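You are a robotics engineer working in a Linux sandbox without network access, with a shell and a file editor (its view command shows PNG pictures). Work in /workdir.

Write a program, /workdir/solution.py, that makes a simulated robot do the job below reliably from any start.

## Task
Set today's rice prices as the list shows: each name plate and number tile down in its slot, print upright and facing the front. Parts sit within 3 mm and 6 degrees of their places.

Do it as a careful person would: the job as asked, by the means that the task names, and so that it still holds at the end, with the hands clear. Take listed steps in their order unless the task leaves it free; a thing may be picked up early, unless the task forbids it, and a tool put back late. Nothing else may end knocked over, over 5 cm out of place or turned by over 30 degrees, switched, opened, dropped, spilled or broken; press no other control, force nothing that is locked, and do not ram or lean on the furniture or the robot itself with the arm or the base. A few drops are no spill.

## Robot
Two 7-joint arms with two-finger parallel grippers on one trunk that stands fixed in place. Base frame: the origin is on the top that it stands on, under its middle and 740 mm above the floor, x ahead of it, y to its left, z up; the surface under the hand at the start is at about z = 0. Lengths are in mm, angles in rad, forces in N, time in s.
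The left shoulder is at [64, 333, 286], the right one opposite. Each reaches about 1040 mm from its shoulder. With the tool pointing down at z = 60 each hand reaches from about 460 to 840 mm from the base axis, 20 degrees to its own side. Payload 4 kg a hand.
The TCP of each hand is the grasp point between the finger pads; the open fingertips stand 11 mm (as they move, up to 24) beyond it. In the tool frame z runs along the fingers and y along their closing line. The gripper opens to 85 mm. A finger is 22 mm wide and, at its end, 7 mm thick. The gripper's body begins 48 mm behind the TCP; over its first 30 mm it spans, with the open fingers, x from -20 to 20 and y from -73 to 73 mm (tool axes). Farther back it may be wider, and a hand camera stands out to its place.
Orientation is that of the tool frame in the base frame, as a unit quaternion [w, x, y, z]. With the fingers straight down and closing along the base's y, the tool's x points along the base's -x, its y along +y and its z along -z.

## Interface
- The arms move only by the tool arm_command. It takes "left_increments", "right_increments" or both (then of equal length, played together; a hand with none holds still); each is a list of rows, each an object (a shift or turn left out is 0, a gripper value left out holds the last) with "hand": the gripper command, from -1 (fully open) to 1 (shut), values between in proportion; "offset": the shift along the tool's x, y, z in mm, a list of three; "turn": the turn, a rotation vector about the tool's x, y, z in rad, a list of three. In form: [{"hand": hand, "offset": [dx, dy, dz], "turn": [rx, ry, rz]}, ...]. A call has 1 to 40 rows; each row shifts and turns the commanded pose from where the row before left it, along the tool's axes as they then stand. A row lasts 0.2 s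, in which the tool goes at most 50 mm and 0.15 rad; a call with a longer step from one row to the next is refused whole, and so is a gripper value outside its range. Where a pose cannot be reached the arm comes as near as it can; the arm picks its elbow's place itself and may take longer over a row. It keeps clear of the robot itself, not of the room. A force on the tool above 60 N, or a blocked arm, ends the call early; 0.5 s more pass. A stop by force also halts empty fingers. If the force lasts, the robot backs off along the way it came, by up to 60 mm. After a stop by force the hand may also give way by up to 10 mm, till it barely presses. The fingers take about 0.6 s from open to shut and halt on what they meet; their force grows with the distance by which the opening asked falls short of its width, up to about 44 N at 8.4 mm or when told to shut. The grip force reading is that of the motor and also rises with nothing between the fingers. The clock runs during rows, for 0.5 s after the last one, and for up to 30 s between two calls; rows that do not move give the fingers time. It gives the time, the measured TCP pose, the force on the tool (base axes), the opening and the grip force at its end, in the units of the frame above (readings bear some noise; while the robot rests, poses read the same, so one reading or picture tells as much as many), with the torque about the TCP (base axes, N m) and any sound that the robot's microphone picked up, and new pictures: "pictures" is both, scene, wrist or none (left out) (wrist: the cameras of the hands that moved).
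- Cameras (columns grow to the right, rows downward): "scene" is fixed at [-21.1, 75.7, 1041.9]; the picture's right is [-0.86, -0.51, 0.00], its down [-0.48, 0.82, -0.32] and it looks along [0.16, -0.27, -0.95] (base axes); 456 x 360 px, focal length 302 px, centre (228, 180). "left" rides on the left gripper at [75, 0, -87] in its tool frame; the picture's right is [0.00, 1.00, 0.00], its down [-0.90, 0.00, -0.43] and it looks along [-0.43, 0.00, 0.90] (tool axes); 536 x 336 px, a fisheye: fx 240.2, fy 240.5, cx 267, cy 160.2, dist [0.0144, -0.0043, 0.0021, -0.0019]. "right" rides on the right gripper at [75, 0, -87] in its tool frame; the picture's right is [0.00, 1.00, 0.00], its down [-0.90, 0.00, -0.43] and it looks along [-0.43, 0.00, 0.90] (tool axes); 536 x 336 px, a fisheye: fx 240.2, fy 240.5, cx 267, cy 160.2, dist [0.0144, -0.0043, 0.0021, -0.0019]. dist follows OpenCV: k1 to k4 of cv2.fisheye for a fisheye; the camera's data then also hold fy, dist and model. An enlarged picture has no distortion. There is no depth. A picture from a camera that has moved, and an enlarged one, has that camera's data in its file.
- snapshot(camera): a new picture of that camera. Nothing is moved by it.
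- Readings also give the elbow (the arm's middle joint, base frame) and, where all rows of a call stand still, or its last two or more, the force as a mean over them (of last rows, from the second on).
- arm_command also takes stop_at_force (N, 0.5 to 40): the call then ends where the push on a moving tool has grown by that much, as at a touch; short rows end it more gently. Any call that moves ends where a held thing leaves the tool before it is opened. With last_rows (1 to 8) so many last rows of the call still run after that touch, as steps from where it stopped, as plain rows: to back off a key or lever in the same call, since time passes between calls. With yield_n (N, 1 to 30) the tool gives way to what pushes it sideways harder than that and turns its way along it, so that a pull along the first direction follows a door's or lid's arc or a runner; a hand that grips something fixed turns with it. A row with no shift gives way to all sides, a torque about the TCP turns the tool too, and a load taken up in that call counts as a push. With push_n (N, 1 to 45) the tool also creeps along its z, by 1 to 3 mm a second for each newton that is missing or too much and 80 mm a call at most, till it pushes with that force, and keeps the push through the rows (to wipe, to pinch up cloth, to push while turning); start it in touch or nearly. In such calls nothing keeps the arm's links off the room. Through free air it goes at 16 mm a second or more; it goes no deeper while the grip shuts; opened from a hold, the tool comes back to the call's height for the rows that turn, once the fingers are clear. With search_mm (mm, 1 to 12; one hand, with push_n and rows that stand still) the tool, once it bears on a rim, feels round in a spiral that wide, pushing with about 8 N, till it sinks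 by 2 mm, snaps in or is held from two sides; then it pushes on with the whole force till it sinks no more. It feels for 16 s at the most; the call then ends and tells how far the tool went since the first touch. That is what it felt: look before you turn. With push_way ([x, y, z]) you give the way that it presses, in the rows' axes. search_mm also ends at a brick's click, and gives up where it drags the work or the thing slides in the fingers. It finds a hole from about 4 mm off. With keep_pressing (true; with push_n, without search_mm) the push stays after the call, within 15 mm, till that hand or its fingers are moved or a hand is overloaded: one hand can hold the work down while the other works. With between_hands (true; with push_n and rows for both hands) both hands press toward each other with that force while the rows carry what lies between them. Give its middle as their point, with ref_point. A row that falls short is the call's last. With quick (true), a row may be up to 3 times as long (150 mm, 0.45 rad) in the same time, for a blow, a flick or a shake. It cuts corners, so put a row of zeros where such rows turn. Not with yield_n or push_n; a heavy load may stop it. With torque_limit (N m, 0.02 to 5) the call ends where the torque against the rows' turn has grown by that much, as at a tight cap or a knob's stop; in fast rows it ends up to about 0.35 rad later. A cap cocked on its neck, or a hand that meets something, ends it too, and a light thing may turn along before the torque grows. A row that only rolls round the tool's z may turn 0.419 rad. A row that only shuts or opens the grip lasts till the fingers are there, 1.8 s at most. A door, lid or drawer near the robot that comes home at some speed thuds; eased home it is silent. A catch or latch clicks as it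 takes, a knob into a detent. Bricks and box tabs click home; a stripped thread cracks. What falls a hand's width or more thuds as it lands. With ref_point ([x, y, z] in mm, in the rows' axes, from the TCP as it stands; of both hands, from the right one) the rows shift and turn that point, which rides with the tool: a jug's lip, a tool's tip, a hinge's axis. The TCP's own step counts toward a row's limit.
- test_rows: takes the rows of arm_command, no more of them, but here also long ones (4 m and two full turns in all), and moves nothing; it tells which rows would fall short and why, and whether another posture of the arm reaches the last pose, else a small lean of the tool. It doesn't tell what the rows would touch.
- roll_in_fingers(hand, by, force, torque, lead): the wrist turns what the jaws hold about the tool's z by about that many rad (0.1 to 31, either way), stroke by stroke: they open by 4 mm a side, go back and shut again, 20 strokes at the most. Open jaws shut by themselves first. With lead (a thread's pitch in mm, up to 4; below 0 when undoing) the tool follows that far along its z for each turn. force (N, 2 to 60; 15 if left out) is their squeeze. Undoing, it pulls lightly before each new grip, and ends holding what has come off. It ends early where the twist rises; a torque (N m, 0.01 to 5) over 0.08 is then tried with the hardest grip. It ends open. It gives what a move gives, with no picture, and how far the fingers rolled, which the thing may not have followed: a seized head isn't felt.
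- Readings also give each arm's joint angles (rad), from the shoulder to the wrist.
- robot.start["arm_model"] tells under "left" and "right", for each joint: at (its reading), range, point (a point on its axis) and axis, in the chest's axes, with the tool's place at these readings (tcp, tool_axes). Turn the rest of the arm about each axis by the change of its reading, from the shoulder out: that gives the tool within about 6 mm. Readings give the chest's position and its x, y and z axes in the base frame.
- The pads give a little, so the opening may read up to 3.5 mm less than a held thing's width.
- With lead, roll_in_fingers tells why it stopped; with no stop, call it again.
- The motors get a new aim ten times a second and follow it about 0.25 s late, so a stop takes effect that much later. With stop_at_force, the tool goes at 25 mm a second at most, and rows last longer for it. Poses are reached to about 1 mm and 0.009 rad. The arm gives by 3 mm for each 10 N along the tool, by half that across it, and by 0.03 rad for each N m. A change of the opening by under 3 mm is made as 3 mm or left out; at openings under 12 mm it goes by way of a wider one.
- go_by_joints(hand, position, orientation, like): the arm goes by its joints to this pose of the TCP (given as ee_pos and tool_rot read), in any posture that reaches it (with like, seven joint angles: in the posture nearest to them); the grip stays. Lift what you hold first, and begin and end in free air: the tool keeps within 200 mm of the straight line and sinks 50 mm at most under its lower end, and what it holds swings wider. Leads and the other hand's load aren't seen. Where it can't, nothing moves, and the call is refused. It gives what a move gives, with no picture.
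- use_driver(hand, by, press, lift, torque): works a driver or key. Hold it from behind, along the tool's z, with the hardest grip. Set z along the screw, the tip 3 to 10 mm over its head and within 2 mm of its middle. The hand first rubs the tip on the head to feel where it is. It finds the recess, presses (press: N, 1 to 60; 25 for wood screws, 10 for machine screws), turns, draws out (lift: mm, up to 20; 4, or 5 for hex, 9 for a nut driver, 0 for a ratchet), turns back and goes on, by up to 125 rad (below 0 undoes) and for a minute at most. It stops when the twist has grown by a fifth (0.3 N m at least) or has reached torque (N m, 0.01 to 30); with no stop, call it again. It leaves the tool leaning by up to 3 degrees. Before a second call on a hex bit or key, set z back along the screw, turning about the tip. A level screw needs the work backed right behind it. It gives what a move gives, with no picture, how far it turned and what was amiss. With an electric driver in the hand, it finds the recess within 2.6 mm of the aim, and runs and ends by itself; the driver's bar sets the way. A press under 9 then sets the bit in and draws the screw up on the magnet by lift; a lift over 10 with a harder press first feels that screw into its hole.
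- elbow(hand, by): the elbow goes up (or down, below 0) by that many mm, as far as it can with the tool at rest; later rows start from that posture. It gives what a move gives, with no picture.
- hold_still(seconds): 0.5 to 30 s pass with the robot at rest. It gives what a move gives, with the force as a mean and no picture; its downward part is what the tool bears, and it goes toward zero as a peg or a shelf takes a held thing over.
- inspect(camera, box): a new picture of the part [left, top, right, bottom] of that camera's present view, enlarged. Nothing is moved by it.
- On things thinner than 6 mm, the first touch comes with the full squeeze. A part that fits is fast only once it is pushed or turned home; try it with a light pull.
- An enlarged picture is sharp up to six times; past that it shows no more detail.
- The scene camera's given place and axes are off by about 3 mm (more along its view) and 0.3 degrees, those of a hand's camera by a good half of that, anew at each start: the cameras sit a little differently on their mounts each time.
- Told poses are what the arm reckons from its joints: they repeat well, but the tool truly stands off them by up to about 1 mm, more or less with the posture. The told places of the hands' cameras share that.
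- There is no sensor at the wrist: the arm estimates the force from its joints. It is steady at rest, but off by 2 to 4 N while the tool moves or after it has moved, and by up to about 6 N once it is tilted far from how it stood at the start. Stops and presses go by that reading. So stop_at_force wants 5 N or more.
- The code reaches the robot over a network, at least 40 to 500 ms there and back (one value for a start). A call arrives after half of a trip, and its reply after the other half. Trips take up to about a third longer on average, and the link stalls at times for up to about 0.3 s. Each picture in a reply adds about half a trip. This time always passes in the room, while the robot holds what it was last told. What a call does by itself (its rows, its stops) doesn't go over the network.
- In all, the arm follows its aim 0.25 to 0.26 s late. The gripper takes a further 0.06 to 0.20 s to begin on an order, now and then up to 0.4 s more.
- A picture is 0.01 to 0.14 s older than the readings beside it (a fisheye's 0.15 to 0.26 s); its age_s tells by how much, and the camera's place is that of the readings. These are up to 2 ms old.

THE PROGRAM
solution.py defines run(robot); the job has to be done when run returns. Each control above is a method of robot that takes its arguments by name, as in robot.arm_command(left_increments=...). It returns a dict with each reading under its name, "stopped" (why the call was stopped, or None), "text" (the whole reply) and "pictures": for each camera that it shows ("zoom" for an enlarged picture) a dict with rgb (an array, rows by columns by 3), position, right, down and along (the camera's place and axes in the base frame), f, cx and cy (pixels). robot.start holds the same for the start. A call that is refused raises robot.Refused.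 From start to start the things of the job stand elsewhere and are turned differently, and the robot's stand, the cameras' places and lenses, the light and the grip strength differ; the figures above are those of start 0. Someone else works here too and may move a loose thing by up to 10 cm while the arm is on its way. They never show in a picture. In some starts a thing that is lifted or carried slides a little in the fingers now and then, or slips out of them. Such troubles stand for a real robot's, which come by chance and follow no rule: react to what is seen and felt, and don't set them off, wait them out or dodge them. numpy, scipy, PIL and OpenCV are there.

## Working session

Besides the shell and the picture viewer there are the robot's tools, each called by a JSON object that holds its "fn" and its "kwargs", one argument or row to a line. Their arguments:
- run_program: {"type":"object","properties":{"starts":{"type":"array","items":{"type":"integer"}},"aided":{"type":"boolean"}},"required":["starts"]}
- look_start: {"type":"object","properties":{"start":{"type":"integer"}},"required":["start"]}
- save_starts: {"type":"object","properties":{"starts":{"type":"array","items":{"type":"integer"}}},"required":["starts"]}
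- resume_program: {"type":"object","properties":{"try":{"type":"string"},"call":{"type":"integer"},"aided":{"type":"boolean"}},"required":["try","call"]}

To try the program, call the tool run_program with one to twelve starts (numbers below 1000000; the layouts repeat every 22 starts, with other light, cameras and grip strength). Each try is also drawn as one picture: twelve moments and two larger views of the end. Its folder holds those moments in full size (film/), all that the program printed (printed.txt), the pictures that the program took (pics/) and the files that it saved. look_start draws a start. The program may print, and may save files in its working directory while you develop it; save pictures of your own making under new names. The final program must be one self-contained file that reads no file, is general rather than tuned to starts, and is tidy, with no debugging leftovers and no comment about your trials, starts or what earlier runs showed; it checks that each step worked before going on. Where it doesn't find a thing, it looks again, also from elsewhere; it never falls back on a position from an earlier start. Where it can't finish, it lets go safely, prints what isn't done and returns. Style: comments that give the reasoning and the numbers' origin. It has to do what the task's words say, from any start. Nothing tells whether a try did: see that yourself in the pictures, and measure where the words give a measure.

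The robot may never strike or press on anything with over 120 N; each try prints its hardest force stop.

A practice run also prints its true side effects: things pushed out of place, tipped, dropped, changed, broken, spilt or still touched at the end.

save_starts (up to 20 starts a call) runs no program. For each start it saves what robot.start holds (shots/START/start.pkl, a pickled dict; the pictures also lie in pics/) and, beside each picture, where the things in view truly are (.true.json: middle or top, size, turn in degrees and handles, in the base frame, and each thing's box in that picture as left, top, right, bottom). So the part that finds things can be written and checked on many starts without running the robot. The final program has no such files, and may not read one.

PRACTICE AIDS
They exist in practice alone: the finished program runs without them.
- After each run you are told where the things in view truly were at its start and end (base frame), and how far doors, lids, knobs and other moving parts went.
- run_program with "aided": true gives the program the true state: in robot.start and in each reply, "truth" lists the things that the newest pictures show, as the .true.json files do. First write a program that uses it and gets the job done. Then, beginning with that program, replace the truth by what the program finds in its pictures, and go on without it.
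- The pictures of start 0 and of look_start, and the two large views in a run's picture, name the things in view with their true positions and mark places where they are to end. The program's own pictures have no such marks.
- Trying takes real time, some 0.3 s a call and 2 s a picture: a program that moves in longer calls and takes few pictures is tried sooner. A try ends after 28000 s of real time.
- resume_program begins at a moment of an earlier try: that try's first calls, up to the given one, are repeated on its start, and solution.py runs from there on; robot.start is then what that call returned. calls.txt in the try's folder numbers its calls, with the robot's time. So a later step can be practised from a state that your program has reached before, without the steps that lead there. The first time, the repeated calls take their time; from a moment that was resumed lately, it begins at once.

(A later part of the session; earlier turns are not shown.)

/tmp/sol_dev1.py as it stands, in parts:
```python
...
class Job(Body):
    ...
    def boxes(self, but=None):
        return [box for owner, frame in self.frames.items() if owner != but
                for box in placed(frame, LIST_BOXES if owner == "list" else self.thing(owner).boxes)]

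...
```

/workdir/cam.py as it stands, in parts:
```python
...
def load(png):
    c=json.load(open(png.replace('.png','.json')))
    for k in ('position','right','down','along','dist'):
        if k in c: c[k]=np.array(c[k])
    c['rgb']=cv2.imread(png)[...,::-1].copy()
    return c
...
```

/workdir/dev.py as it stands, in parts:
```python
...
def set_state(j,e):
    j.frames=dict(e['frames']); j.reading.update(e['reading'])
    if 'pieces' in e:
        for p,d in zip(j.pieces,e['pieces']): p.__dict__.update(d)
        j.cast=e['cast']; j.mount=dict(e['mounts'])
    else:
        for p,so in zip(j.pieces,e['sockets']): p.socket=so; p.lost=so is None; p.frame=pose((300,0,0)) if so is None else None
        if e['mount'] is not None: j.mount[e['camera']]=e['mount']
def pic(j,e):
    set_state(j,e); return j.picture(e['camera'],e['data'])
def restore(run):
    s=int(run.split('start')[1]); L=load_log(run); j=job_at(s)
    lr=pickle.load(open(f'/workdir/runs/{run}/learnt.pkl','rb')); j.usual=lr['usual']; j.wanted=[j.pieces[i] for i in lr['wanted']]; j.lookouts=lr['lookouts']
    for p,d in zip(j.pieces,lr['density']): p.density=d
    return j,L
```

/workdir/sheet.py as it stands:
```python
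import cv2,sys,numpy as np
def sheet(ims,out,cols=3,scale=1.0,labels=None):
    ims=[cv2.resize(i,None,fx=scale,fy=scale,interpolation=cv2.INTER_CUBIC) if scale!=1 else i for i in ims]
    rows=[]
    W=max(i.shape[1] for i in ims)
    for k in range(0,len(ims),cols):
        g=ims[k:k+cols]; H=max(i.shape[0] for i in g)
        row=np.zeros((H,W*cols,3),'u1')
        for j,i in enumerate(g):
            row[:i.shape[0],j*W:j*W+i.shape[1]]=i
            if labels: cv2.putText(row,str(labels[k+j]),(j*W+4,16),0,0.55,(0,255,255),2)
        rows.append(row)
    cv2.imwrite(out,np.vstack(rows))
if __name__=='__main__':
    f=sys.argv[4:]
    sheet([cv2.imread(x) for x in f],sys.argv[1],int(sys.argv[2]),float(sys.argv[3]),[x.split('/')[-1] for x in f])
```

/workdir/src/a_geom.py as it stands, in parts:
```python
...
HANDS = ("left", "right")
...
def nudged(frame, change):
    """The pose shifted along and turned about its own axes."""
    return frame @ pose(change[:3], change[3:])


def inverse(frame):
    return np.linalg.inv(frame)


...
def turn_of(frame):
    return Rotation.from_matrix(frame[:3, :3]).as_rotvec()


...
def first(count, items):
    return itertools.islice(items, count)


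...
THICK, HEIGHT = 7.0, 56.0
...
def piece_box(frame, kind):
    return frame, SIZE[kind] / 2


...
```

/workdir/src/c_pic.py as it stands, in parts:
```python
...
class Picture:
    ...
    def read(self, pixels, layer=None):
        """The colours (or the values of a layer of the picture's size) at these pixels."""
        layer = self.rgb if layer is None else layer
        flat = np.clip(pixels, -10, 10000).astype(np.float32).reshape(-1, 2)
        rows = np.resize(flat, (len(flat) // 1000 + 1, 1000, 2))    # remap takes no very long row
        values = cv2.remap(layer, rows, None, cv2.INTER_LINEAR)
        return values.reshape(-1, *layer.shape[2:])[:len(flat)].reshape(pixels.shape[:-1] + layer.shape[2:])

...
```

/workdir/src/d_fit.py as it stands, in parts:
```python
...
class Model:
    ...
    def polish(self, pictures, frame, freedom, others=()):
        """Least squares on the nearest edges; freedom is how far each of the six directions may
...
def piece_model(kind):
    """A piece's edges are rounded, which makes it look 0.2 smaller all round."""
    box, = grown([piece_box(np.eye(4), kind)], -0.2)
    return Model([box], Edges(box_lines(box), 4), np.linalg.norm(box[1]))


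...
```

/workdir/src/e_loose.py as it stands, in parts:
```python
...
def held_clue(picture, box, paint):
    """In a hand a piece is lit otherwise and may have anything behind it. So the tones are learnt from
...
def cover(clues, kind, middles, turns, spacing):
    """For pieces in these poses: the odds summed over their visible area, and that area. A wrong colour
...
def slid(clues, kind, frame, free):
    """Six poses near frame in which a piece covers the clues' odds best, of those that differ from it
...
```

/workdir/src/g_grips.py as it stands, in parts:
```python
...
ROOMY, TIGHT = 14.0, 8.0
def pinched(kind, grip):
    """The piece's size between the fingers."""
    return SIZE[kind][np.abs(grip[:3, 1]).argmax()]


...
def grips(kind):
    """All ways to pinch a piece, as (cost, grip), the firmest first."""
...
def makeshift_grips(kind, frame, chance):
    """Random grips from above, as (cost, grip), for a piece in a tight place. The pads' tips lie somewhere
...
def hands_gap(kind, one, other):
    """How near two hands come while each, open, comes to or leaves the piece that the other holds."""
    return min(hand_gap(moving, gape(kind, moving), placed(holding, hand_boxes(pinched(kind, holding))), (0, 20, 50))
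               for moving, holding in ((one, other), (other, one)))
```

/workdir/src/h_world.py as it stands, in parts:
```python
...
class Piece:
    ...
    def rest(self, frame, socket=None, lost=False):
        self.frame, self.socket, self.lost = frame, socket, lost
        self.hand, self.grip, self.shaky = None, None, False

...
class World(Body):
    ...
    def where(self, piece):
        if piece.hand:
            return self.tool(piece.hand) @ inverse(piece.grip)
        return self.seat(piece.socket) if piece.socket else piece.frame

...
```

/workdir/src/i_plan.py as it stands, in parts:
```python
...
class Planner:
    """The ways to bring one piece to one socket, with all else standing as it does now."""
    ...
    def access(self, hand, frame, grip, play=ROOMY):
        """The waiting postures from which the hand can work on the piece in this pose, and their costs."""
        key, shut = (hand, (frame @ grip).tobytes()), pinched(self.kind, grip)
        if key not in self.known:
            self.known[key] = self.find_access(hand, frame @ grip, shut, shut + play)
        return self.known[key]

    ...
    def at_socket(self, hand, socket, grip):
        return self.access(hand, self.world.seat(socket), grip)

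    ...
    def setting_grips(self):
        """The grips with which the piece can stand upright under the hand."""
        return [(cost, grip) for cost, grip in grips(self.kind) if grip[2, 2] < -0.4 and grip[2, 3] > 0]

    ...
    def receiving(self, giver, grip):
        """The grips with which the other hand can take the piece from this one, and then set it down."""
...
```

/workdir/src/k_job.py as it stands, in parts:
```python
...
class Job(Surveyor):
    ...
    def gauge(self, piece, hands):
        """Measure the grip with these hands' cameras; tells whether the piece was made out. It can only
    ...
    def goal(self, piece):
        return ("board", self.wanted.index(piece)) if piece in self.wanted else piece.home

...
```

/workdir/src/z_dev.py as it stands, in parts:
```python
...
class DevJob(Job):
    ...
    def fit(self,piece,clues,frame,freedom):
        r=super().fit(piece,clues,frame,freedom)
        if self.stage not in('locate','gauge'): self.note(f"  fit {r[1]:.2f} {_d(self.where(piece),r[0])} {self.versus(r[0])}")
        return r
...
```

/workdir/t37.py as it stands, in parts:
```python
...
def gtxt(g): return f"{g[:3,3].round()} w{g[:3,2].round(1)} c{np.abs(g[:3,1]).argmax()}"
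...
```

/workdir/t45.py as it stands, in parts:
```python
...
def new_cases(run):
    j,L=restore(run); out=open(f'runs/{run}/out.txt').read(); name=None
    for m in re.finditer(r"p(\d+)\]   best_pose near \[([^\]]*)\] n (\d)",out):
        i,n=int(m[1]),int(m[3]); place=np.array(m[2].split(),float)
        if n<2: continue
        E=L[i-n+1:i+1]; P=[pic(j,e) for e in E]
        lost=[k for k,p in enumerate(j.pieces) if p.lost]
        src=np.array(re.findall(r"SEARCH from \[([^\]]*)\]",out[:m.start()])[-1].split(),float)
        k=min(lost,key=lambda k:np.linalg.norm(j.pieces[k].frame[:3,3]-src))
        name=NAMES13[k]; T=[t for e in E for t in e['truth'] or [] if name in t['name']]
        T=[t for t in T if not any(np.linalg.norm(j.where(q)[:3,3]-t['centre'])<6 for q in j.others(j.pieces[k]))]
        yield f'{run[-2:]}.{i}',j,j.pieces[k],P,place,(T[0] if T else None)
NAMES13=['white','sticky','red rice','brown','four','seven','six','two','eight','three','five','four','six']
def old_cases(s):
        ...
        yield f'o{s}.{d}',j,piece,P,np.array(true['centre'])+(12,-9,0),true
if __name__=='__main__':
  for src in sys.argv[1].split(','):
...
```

View /workdir/view/a.png

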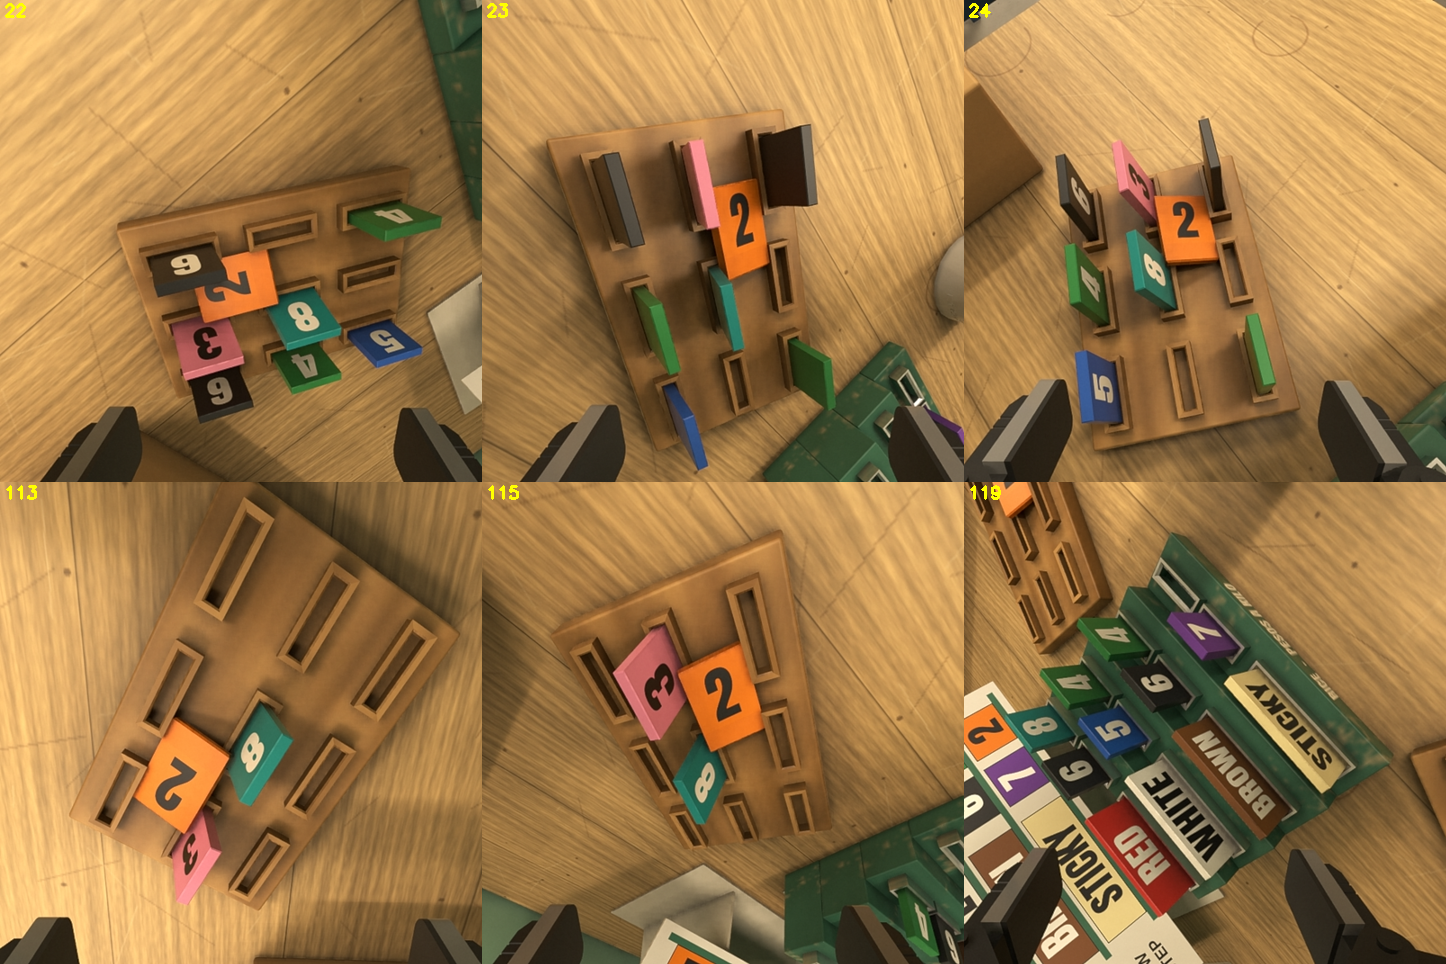

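```bash
cd /workdir && cat > t57.py <<'EOF'
# which slots can be entered with all others set
from dev import *
order=[1,5,7,3,6,4,0,10,11,2,12,8]
for run in sys.argv[1:]:
    j,L=restore(run); set_state(j,L[12]); row=[]
    for k,p in enumerate(j.wanted): p.rest(None,('board',k))
    for k,p in enumerate(j.wanted):
        p.socket=p.home; P=Planner(j,p,('board',k)); t=time.time()
        n=[sum(len(P.at_socket(h,('board',k),g)[1])>0 for c,g in P.setting_grips() if pinched(p.kind,g)==THICK) for h in HANDS]
        row.append(f'{n[0]}/{n[1]}'); p.socket=('board',k)
    print(run,' '.join(row),round(time.time()-t,1),flush=True)
EOF
cat > t58.py <<'EOF'
# gauge benchmark: all candidates with their marks
from dev import *
import re
NAMES13=['white','sticky','red rice','brown','four','seven','six','two','eight','three','five','four','six']
def cases(run):
    j,L=restore(run); out=open(f'runs/{run}/out.txt').read()
    for m in re.finditer(r"p(\d+)\]   gauged (\w+) ([\[(])",out):
        i=int(m[1]); E=L[i-(m[3]=='('):i+1]; P={e['camera']:pic(j,e) for e in E}
        piece=next(p for p in j.pieces if p.hand); T=[t for e in E for t in e['truth'] or [] if NAMES13[j.pieces.index(piece)] in t['name'] and t['centre'][2]>140]
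        if T: yield f'{run[1:3]}_{run[9:]}.{i} {NAMES13[j.pieces.index(piece)]}',j,piece,P,T[0]
def err(j,piece,T):
    F=j.where(piece); return np.linalg.norm(F[:3,3]-T['centre']),abs(np.degrees(np.arccos(min(abs(F[2,2]),1)))-min(T['tilt'],180-T['tilt']))
if __name__=='__main__':
  for run in sys.argv[1:]:
    for name,j,piece,P,T in cases(run):
        j.zoom=lambda h,pts:P[h]; g=piece.grip; piece.against=np.array([0,99,99,99.]); rng=np.random.default_rng(int(name.split('.')[1].split()[0])); row=[]
        closing=np.rint(np.abs(g[:3,1])); free=np.r_[1-closing,closing]; e0=err(j,piece,T)
        for k in range(3):
            ch=rng.uniform(-1,1,6)*np.repeat((7,0.15),3)*free*(k>0); piece.grip=nudged(np.eye(4),ch)@g; e1=err(j,piece,T)
            ok=j.gauge(piece,list(P)); e=err(j,piece,T); row.append(f"{e1[0]:4.1f},{e1[1]:2.0f}>{e[0]:4.1f},{e[1]:2.0f}{' ' if ok else '!'}")
        print(f'{name:22}',len(P),'c',closing.argmax(),' | '.join(row),flush=True)
EOF
export OMP_NUM_THREADS=1; (python3 t57.py 022_start{22,34,35,36,37,38} 016_start{17,18,19,24,25,26,27,28,29,30} 020_start{23,33} > /tmp/a57.txt 2>&1 &); timeout 560 python3 t58.py 022_start{22,34,35,36,37,38} 020_start{22,23,33,34} > /tmp/g0.txt 2>&1; cat /tmp/a57.txt /tmp/g0.txt
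```

```text
022_start22 42/38 36/24 30/22 40/42 36/42 30/54 50/42 32/42 30/54 102/105 66/108 54/118 2.9
022_start34 12/8 12/27 22/32 16/26 18/36 36/36 46/26 30/32 44/36 117/53 108/78 118/90 3.5
022_start35 12/28 14/36 29/40 28/26 24/36 42/36 52/26 42/30 54/40 117/51 108/78 118/98 3.1
022_start36 40/34 32/18 30/24 38/50 30/42 26/54 42/46 30/42 24/54 94/111 64/108 54/118 2.8
022_start37 38/30 30/8 24/12 40/38 30/18 24/26 44/50 24/42 22/54 90/111 54/108 42/118 2.9
022_start38 38/31 30/12 26/18 38/46 30/42 24/54 38/50 30/42 24/54 94/111 54/108 48/118 2.8
016_start17 42/30 36/18 30/12 40/36 36/24 30/26 44/46 30/42 30/54 102/105 66/108 54/118 2.9
22_22.28 sticky        2 c 2  0.5, 1> 0.9, 1  |  8.6, 1> 6.5, 1  |  7.7, 1> 1.2, 1 
22_22.82 six           2 c 1  0.7, 0> 6.5, 2  |  7.4, 1> 1.0, 0  |  7.5, 5> 1.0, 0 
22_22.94 eight         2 c 2  0.5, 0> 0.5, 0  |  5.3, 0> 0.5, 0  |  6.9, 0> 0.5, 0 
22_34.23 sticky        1 c 2  1.3, 1> 1.4, 1  |  5.2, 1> 1.4, 1  |  5.9, 1> 1.4, 1 
22_34.25 sticky        2 c 2  2.3, 0> 1.6, 0  |  5.7, 0> 1.6, 0  |  4.8, 0> 3.0, 0 
22_34.59 six           2 c 2  1.4, 1> 5.8, 1  | 10.4, 1> 7.6, 1  |  6.6, 1> 5.5, 1 
22_34.87 eight         2 c 1  2.2, 0>12.0,20  |  1.1, 7> 3.2, 6  |  7.0, 0> 1.7, 2 
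22_34.206 six          2 c 0  0.5, 1> 1.0, 1  |  5.0, 6> 1.0, 1  |  7.7, 2> 1.3, 2 
22_34.229 eight        1 c 2 12.6, 2>15.7, 2  | 14.9, 2>14.9, 2! | 16.7, 2>15.0, 2 
22_35.24 seven         2 c 1  0.7, 1> 2.2, 0  |  5.7, 3> 2.2, 0  |  7.1, 4> 2.2, 0 
22_35.42 brown         1 c 2  0.9, 0> 4.9, 0  |  5.4, 0> 3.0, 0  |  5.5, 0> 5.0, 0 
22_35.44 brown         2 c 2  5.2, 0> 0.3, 0  |  7.7, 0> 0.6, 0  | 10.4, 0> 0.4, 0 
22_35.84 red rice      2 c 2  1.0, 0> 1.2, 0  |  4.3, 0> 1.2, 0  |  3.9, 0> 0.3, 0 
22_36.62 six           1 c 0  0.5, 1> 3.8, 2  |  7.1, 3> 3.5, 2  |  5.9, 1> 3.1, 0 
22_36.64 six           2 c 0  3.3, 2> 0.9, 0  |  6.3, 3> 1.4, 2  |  8.6, 3> 0.9, 0 
22_36.79 white         2 c 2  1.5, 0> 1.3, 0  |  2.4, 0> 1.3, 0  |  7.8, 0> 1.3, 0 
22_37.36 six           1 c 0  1.1, 1> 3.3, 3  |  6.0, 7> 3.5, 3  |  6.9, 5> 3.4, 3 
22_37.52 six           2 c 0  0.0, 0> 1.4, 1  |  7.7, 8> 0.5, 1  |  9.0, 7> 1.3, 1 
22_37.83 white         2 c 2  1.7, 0> 1.1, 0  |  7.3, 0> 2.0, 0  |  4.6, 0>16.5, 0 
22_37.97 four          1 c 1  0.4, 0> 0.4, 0  |  7.0, 2> 0.4, 0  |  6.5, 3> 0.4, 0 
22_37.106 four         2 c 0  0.3, 0> 0.4, 1  |  5.2, 8> 0.4, 1  |  5.9, 8> 0.5, 1 
22_38.44 six           1 c 1  7.1, 3> 1.3, 0  |  4.1, 1> 1.2, 0  | 10.3, 0> 1.2, 0 
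22_38.63 four          1 c 0  4.5, 1> 2.6, 2  |  4.7, 4> 2.7, 2  |  6.3, 0> 2.7, 2 
22_38.65 four          2 c 0  1.4, 4> 0.8, 0  |  8.1, 4> 2.2, 6  |  2.6,11> 2.2, 6 
22_38.74 four          2 c 0  3.2, 4> 2.1, 1  |  9.8, 1> 2.1, 1  | 10.4,12> 2.1, 1 
22_38.88 white         2 c 2  1.3, 0> 1.5, 0  |  5.4, 0> 1.5, 0  |  3.8, 0> 1.8, 0 
22_38.115 red rice     2 c 2  1.7, 0> 2.0, 0  |  2.3, 0> 2.0, 0  |  5.5, 0> 2.0, 0 
20_22.27 sticky        2 c 2  0.6, 1> 1.0, 1  |  7.6, 1> 0.8, 1  |  8.1, 1> 2.4, 1 
20_22.104 four         2 c 0  0.3, 0> 1.5, 2  |  2.6, 5> 0.4, 1  |  5.8, 1> 0.4, 1 
20_22.116 red rice     2 c 1  0.7, 0> 3.2, 2  |  4.3, 3> 8.2,11  |  9.7, 8> 0.9, 1 
20_23.55 five          1 c 0  0.6, 1> 0.7, 0  |  8.9, 1> 0.6, 0  |  6.9, 2> 0.7, 0 
20_23.57 five          2 c 0  0.9, 0> 1.2, 1  |  3.6, 3> 1.2, 1  |  6.4, 3> 1.2, 1 
20_23.84 six           1 c 2  0.3, 0> 1.1, 0  |  3.7, 0> 1.1, 0  |  2.7, 0> 4.7, 0 
20_23.86 six           2 c 2  1.2, 0> 0.8, 0  |  8.9, 0> 0.8, 0  |  1.7, 0> 0.8, 0 
20_33.39 six           1 c 0  1.9, 1> 2.1, 1  |  8.7, 0> 2.0, 1  |  5.6, 1>17.9, 0 
20_33.41 six           2 c 0  1.5, 2> 0.3, 0  |  3.3, 4> 0.4, 0  |  2.0, 8> 0.4, 0 
20_33.52 four          1 c 2  1.3, 0> 3.6, 0  |  7.8, 0> 3.6, 0  |  8.3, 0> 3.6, 0 
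20_33.69 white         2 c 2  0.1, 0> 1.6, 0  |  1.1, 0> 6.5, 0  |  7.2, 0> 1.6, 0 
20_33.88 red rice      1 c 2  1.0, 0> 0.6, 0  |  4.5, 0> 0.6, 0  |  4.8, 0> 0.6, 0 
20_33.90 red rice      2 c 2  1.0, 3> 1.4, 3  |  5.7, 3> 1.4, 3  |  3.0, 3> 1.4, 3 
20_33.108 four         1 c 0  0.5, 0> 2.0, 2  |  5.7, 1> 1.5, 1  |  8.8, 0> 1.5, 1 
20_33.110 four         2 c 0  1.9, 6> 1.8, 1  |  7.0, 5> 1.7, 1  |  3.7, 9> 1.8, 1 
20_34.20 sticky        1 c 2  1.3, 0> 0.6, 0  | 10.1, 0> 0.6, 0  |  6.2, 0> 0.6, 0 
20_34.22 sticky        2 c 2  0.9, 0> 1.1, 0  |  6.0, 0> 1.9, 0  |  3.1, 0> 1.9, 0 
20_34.90 six           2 c 0  0.9, 1> 1.6, 1  |  5.2, 8> 1.6, 1  |  2.8, 3> 1.6, 1 
```

```bash
cd /workdir && cat /tmp/a57.txt | tail -11; cat > t59.py <<'EOF'
from t58 import *
R=[]
for run in sys.argv[2:]:
    for name,j,piece,P,T in cases(run):
        g=piece.grip; rng=np.random.default_rng(int(name.split('.')[1].split()[0]))
        closing=np.rint(np.abs(g[:3,1])); free=np.r_[1-closing,closing]
        for k in range(4):
            ch=rng.uniform(-1,1,6)*np.repeat((7,0.15),3)*free*(k>0); piece.grip=g1=nudged(np.eye(4),ch)@g; e1=err(j,piece,T)
            frame=j.where(piece); box=piece_box(frame,piece.kind); clues=[held_clue(p,box,piece.density) for p in P.values()]; C=[]
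            for guess in [frame]+slid(clues,piece.kind,frame,free):
                piece.grip=g1
                seen,sure=j.fit(piece,clues,guess,np.repeat((1.5,0.01),3)*(1+2*free))
                su=piece_model(piece.kind).polish(list(P.values()),seen,[0]*6,j.boxes(but=piece))[1]
                cv=cover(clues,piece.kind,seen[None,:3,3],seen[None,:3,:3],4)
                change=inverse(frame)@seen; full=np.r_[change[:3,3],turn_of(change)]; c=full*free
                piece.grip=inverse(nudged(np.eye(4),c))@g1
                C.append((sure,su,cv[0][0],cv[1][0],np.linalg.norm(c[:3]),np.linalg.norm(c[3:]),*err(j,piece,T),np.linalg.norm((full-c)[:3])))
            R.append((name,k,len(P),e1,np.array(C)))
pickle.dump(R,open(sys.argv[1],'wb'))
EOF
export OMP_NUM_THREADS=1; (python3 t59.py /tmp/ga.pkl 022_start{22,34,35,36,37} 015_start{12,15,16} > /tmp/x.txt 2>&1 &); timeout 560 python3 t59.py /tmp/gb.pkl 022_start38 020_start{22,23,33,34}; sleep 60; cat /tmp/x.txt; cat > t60.py <<'EOF'
import pickle,numpy as np
np.set_printoptions(suppress=True,precision=2,linewidth=170)
R=pickle.load(open('/tmp/ga.pkl','rb'))+pickle.load(open('/tmp/gb.pkl','rb'))
print(len(R))
def ev(f,label):
    o=[]
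    for sel in (lambda k:k==0,lambda k:k>0):
        E=np.array([(lambda c:c[6]+c[7]*0.4)(C[f(C).argmax()]) for n,k,v,e1,C in R if sel(k)]); o.append(f'mean {E.mean():.2f} >3.5 {(E>3.5).mean():.2f} >6 {(E>6).mean():.2f}')
    print(f'{label:20}',' | '.join(o))
ev(lambda C:-(C[:,6]+C[:,7]*.4),'oracle')
ev(lambda C:np.r_[0,C[1:,0]],'old')
d=lambda C:np.hypot(C[:,4],30*C[:,5])
for a in (0,0.003,0.006,0.012,0.02): ev(lambda C:C[:,0]-a*d(C),f'prior {a}')
for a in (0,0.003,0.006,0.012): ev(lambda C:C[:,1]*np.maximum(C[:,2],0)/C[:,2].max()-a*d(C),f'total {a}')
for a in (0,0.003,0.006,0.012): ev(lambda C:C[:,0]*np.maximum(C[:,2],0)/C[:,2].max()-a*d(C),f'both {a}')
for a in (0,0.003,0.006,0.012): ev(lambda C:C[:,0]*(np.maximum(C[:,2],0)/C[:,2].max())**2-a*d(C),f'both2 {a}')
EOF
python3 t60.py
```

```text
022_start22 42/38 36/24 30/22 40/42 36/42 30/54 50/42 32/42 30/54 102/105 66/108 54/118 2.9
022_start34 12/8 12/27 22/32 16/26 18/36 36/36 46/26 30/32 44/36 117/53 108/78 118/90 3.5
022_start35 12/28 14/36 29/40 28/26 24/36 42/36 52/26 42/30 54/40 117/51 108/78 118/98 3.1
022_start36 40/34 32/18 30/24 38/50 30/42 26/54 42/46 30/42 24/54 94/111 64/108 54/118 2.8
022_start37 38/30 30/8 24/12 40/38 30/18 24/26 44/50 24/42 22/54 90/111 54/108 42/118 2.9
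022_start38 38/31 30/12 26/18 38/46 30/42 24/54 38/50 30/42 24/54 94/111 54/108 48/118 2.8
016_start17 42/30 36/18 30/12 40/36 36/24 30/26 44/46 30/42 30/54 102/105 66/108 54/118 2.9
016_start18 34/23 24/4 20/14 36/40 24/42 18/54 38/52 24/42 18/54 82/117 42/108 30/118 2.8Traceback (most recent call last):
  File "/workdir/t60.py", line 3, in <module>
    R=pickle.load(open('/tmp/ga.pkl','rb'))+pickle.load(open('/tmp/gb.pkl','rb'))
                  ~~~~^^^^^^^^^^^^^^^^^^^^
FileNotFoundError: [Errno 2] No such file or directory: '/tmp/ga.pkl'
```

```bash
cd /workdir && ps aux | grep "t5[0-9]" | head -3; free -m; sleep 45; ls -la /tmp/g?.pkl; cat /tmp/x.txt; python3 t60.py
```

```text
               total        used        free      shared  buff/cache   available
Mem:            3984         879        2536          13         801        3105
Swap:              0           0           0
-rw-r--r-- 1 agent agent 87985 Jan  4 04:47 /tmp/ga.pkl
-rw-r--r-- 1 agent agent 57111 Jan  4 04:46 /tmp/gb.pkl
244
oracle               mean 1.74 >3.5 0.05 >6 0.03 | mean 1.96 >3.5 0.10 >6 0.02
old                  mean 2.78 >3.5 0.20 >6 0.08 | mean 2.91 >3.5 0.21 >6 0.10
prior 0              mean 2.57 >3.5 0.11 >6 0.08 | mean 2.78 >3.5 0.19 >6 0.08
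prior 0.003          mean 2.28 >3.5 0.10 >6 0.07 | mean 2.63 >3.5 0.18 >6 0.07
prior 0.006          mean 2.26 >3.5 0.10 >6 0.07 | mean 2.63 >3.5 0.20 >6 0.07
prior 0.012          mean 2.14 >3.5 0.08 >6 0.05 | mean 2.63 >3.5 0.20 >6 0.08
prior 0.02           mean 2.01 >3.5 0.07 >6 0.05 | mean 2.77 >3.5 0.22 >6 0.10
total 0              mean 2.28 >3.5 0.10 >6 0.07 | mean 2.55 >3.5 0.16 >6 0.07
total 0.003          mean 2.21 >3.5 0.10 >6 0.05 | mean 2.51 >3.5 0.16 >6 0.07
total 0.006          mean 2.16 >3.5 0.08 >6 0.05 | mean 2.53 >3.5 0.17 >6 0.07
total 0.012          mean 2.07 >3.5 0.08 >6 0.05 | mean 2.58 >3.5 0.17 >6 0.07
both 0               mean 2.24 >3.5 0.10 >6 0.05 | mean 2.77 >3.5 0.18 >6 0.08
both 0.003           mean 2.24 >3.5 0.10 >6 0.05 | mean 2.65 >3.5 0.19 >6 0.07
both 0.006           mean 2.16 >3.5 0.08 >6 0.05 | mean 2.60 >3.5 0.19 >6 0.07
both 0.012           mean 2.07 >3.5 0.08 >6 0.05 | mean 2.61 >3.5 0.19 >6 0.07
both2 0              mean 2.30 >3.5 0.13 >6 0.05 | mean 2.98 >3.5 0.21 >6 0.09
both2 0.003          mean 2.25 >3.5 0.11 >6 0.05 | mean 2.61 >3.5 0.18 >6 0.07
both2 0.006          mean 2.12 >3.5 0.10 >6 0.05 | mean 2.58 >3.5 0.18 >6 0.07
both2 0.012          mean 2.07 >3.5 0.08 >6 0.05 | mean 2.53 >3.5 0.17 >6 0.06
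```

```bash
cd /workdir && pkill -f t57.py; cat > t61.py <<'EOF'
from dev import *
import t37, cProfile, pstats
j,L=restore('022_start37'); set_state(j,L[119]); piece=j.pieces[7]; frame=j.where(piece)
for absent in ([],[9]):
    w=copy.copy(j); w.pieces=[p for k,p in enumerate(j.pieces) if k not in absent]
    P=Planner(w,piece,j.goal(piece)); t=time.time()
    print('relays',P.relays,time.time()-t)
    for offered,play in ((grips('tile'),ROOMY),(makeshift_grips('tile',frame,j.chance),TIGHT)):
        O=[]
        for (cost,grip),hand in itertools.product(offered,HANDS):
            q,c=P.access(hand,frame,grip,play)
            if len(c): O.append((cost+c.min(),hand,grip))
        O.sort(key=lambda o:o[0]); print(absent,play,len(offered),len(O),time.time()-t)
        for c,h,g in O[:8]:
            rec=list(first(3,P.receiving(h,g))); anyg=[o for _,o in grips('tile') if pinched('tile',o)==7 and hands_gap('tile',g,o)>4]
            print('  ',round(c,1),h,t37.gtxt(g),len(rec),len(anyg),round(time.time()-t),flush=True)
EOF
OMP_NUM_THREADS=1 timeout 550 python3 t61.py
```

```text
relays {('tile', 0): np.float64(6.582929721502748), ('tile', 3): np.float64(9.650553867458196), ('tile', 6): np.float64(9.760119128609736), ('tile', 1): np.float64(10.965660924822323)} 21.166609048843384
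[] 14.0 960 2 24.015624523162842
   7.3 right [  1. -20.   0.] w[0.3 1.  0. ] c2 0 72 27
   7.4 right [  1. -20.   0.] w[0.3 1.  0. ] c2 0 72 29
[] 8.0 752 22 30.91360831260681
   10.2 right [  1. -16.   0.] w[0.3 1.  0. ] c2 0 52 33
   10.9 right [  1. -16.   0.] w[0.4 0.9 0. ] c2 0 58 34
   10.9 right [  1. -15.   0.] w[0.4 0.9 0. ] c2 0 54 36
   11.1 right [  1. -17.   0.] w[0.3 0.9 0. ] c2 0 68 38
   11.2 right [  0. -17.   0.] w[0.3 0.9 0. ] c2 0 68 40
   11.4 right [  2. -17.   0.] w[0.3 1.  0. ] c2 0 52 42
   11.6 right [  0. -18.   0.] w[0.3 0.9 0. ] c2 0 48 43
   11.8 right [  2. -18.   0.] w[0.3 1.  0. ] c2 0 72 45
relays {('tile', 0): np.float64(6.582929721502748), ('tile', 3): np.float64(9.382569238780828), ('tile', 6): np.float64(9.760119128609736), ('tile', 1): np.float64(10.103879446894162)} 24.878650665283203
[9] 14.0 960 18 27.652124643325806
   5.4 right [-18. -20.   0.] w[0.5 0.9 0. ] c2 0 64 31
   5.4 right [ -6. -20.   0.] w[0.5 0.9 0. ] c2 0 36 32
   5.5 right [-18. -20.  -0.] w[0.5 0.9 0. ] c2 0 64 34
   5.5 right [ -6. -20.  -0.] w[0.5 0.9 0. ] c2 0 36 35
   5.6 right [-12. -20.   0.] w[0.5 0.9 0. ] c2 0 40 37
   5.6 right [-12. -20.  -0.] w[0.5 0.9 0. ] c2 0 40 38
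   6.4 right [-11. -20.   0.] w[0.3 1.  0. ] c2 0 68 40
   6.4 right [-11. -20.  -0.] w[0.3 1.  0. ] c2 0 68 41
[9] 8.0 756 64 43.50100302696228
   8.6 right [ -4. -14.   0.] w[0.6 0.8 0. ] c2 0 36 45
   9.0 right [ -5. -15.   0.] w[0.5 0.9 0. ] c2 0 40 47
   9.1 right [ -6. -14.   0.] w[0.6 0.8 0. ] c2 0 40 48
   9.2 right [ -6. -12.   0.] w[0.8 0.6 0. ] c2 0 36 50
   9.2 right [ -5. -16.   0.] w[0.5 0.9 0. ] c2 0 40 52
   9.3 right [ -0. -15.   0.] w[0.4 0.9 0. ] c2 0 40 53
   9.5 right [ -4. -11.   0.] w[0.8 0.7 0. ] c2 0 36 55
   9.6 right [ -3. -16.   0.] w[0.5 0.9 0. ] c2 0 36 56
```

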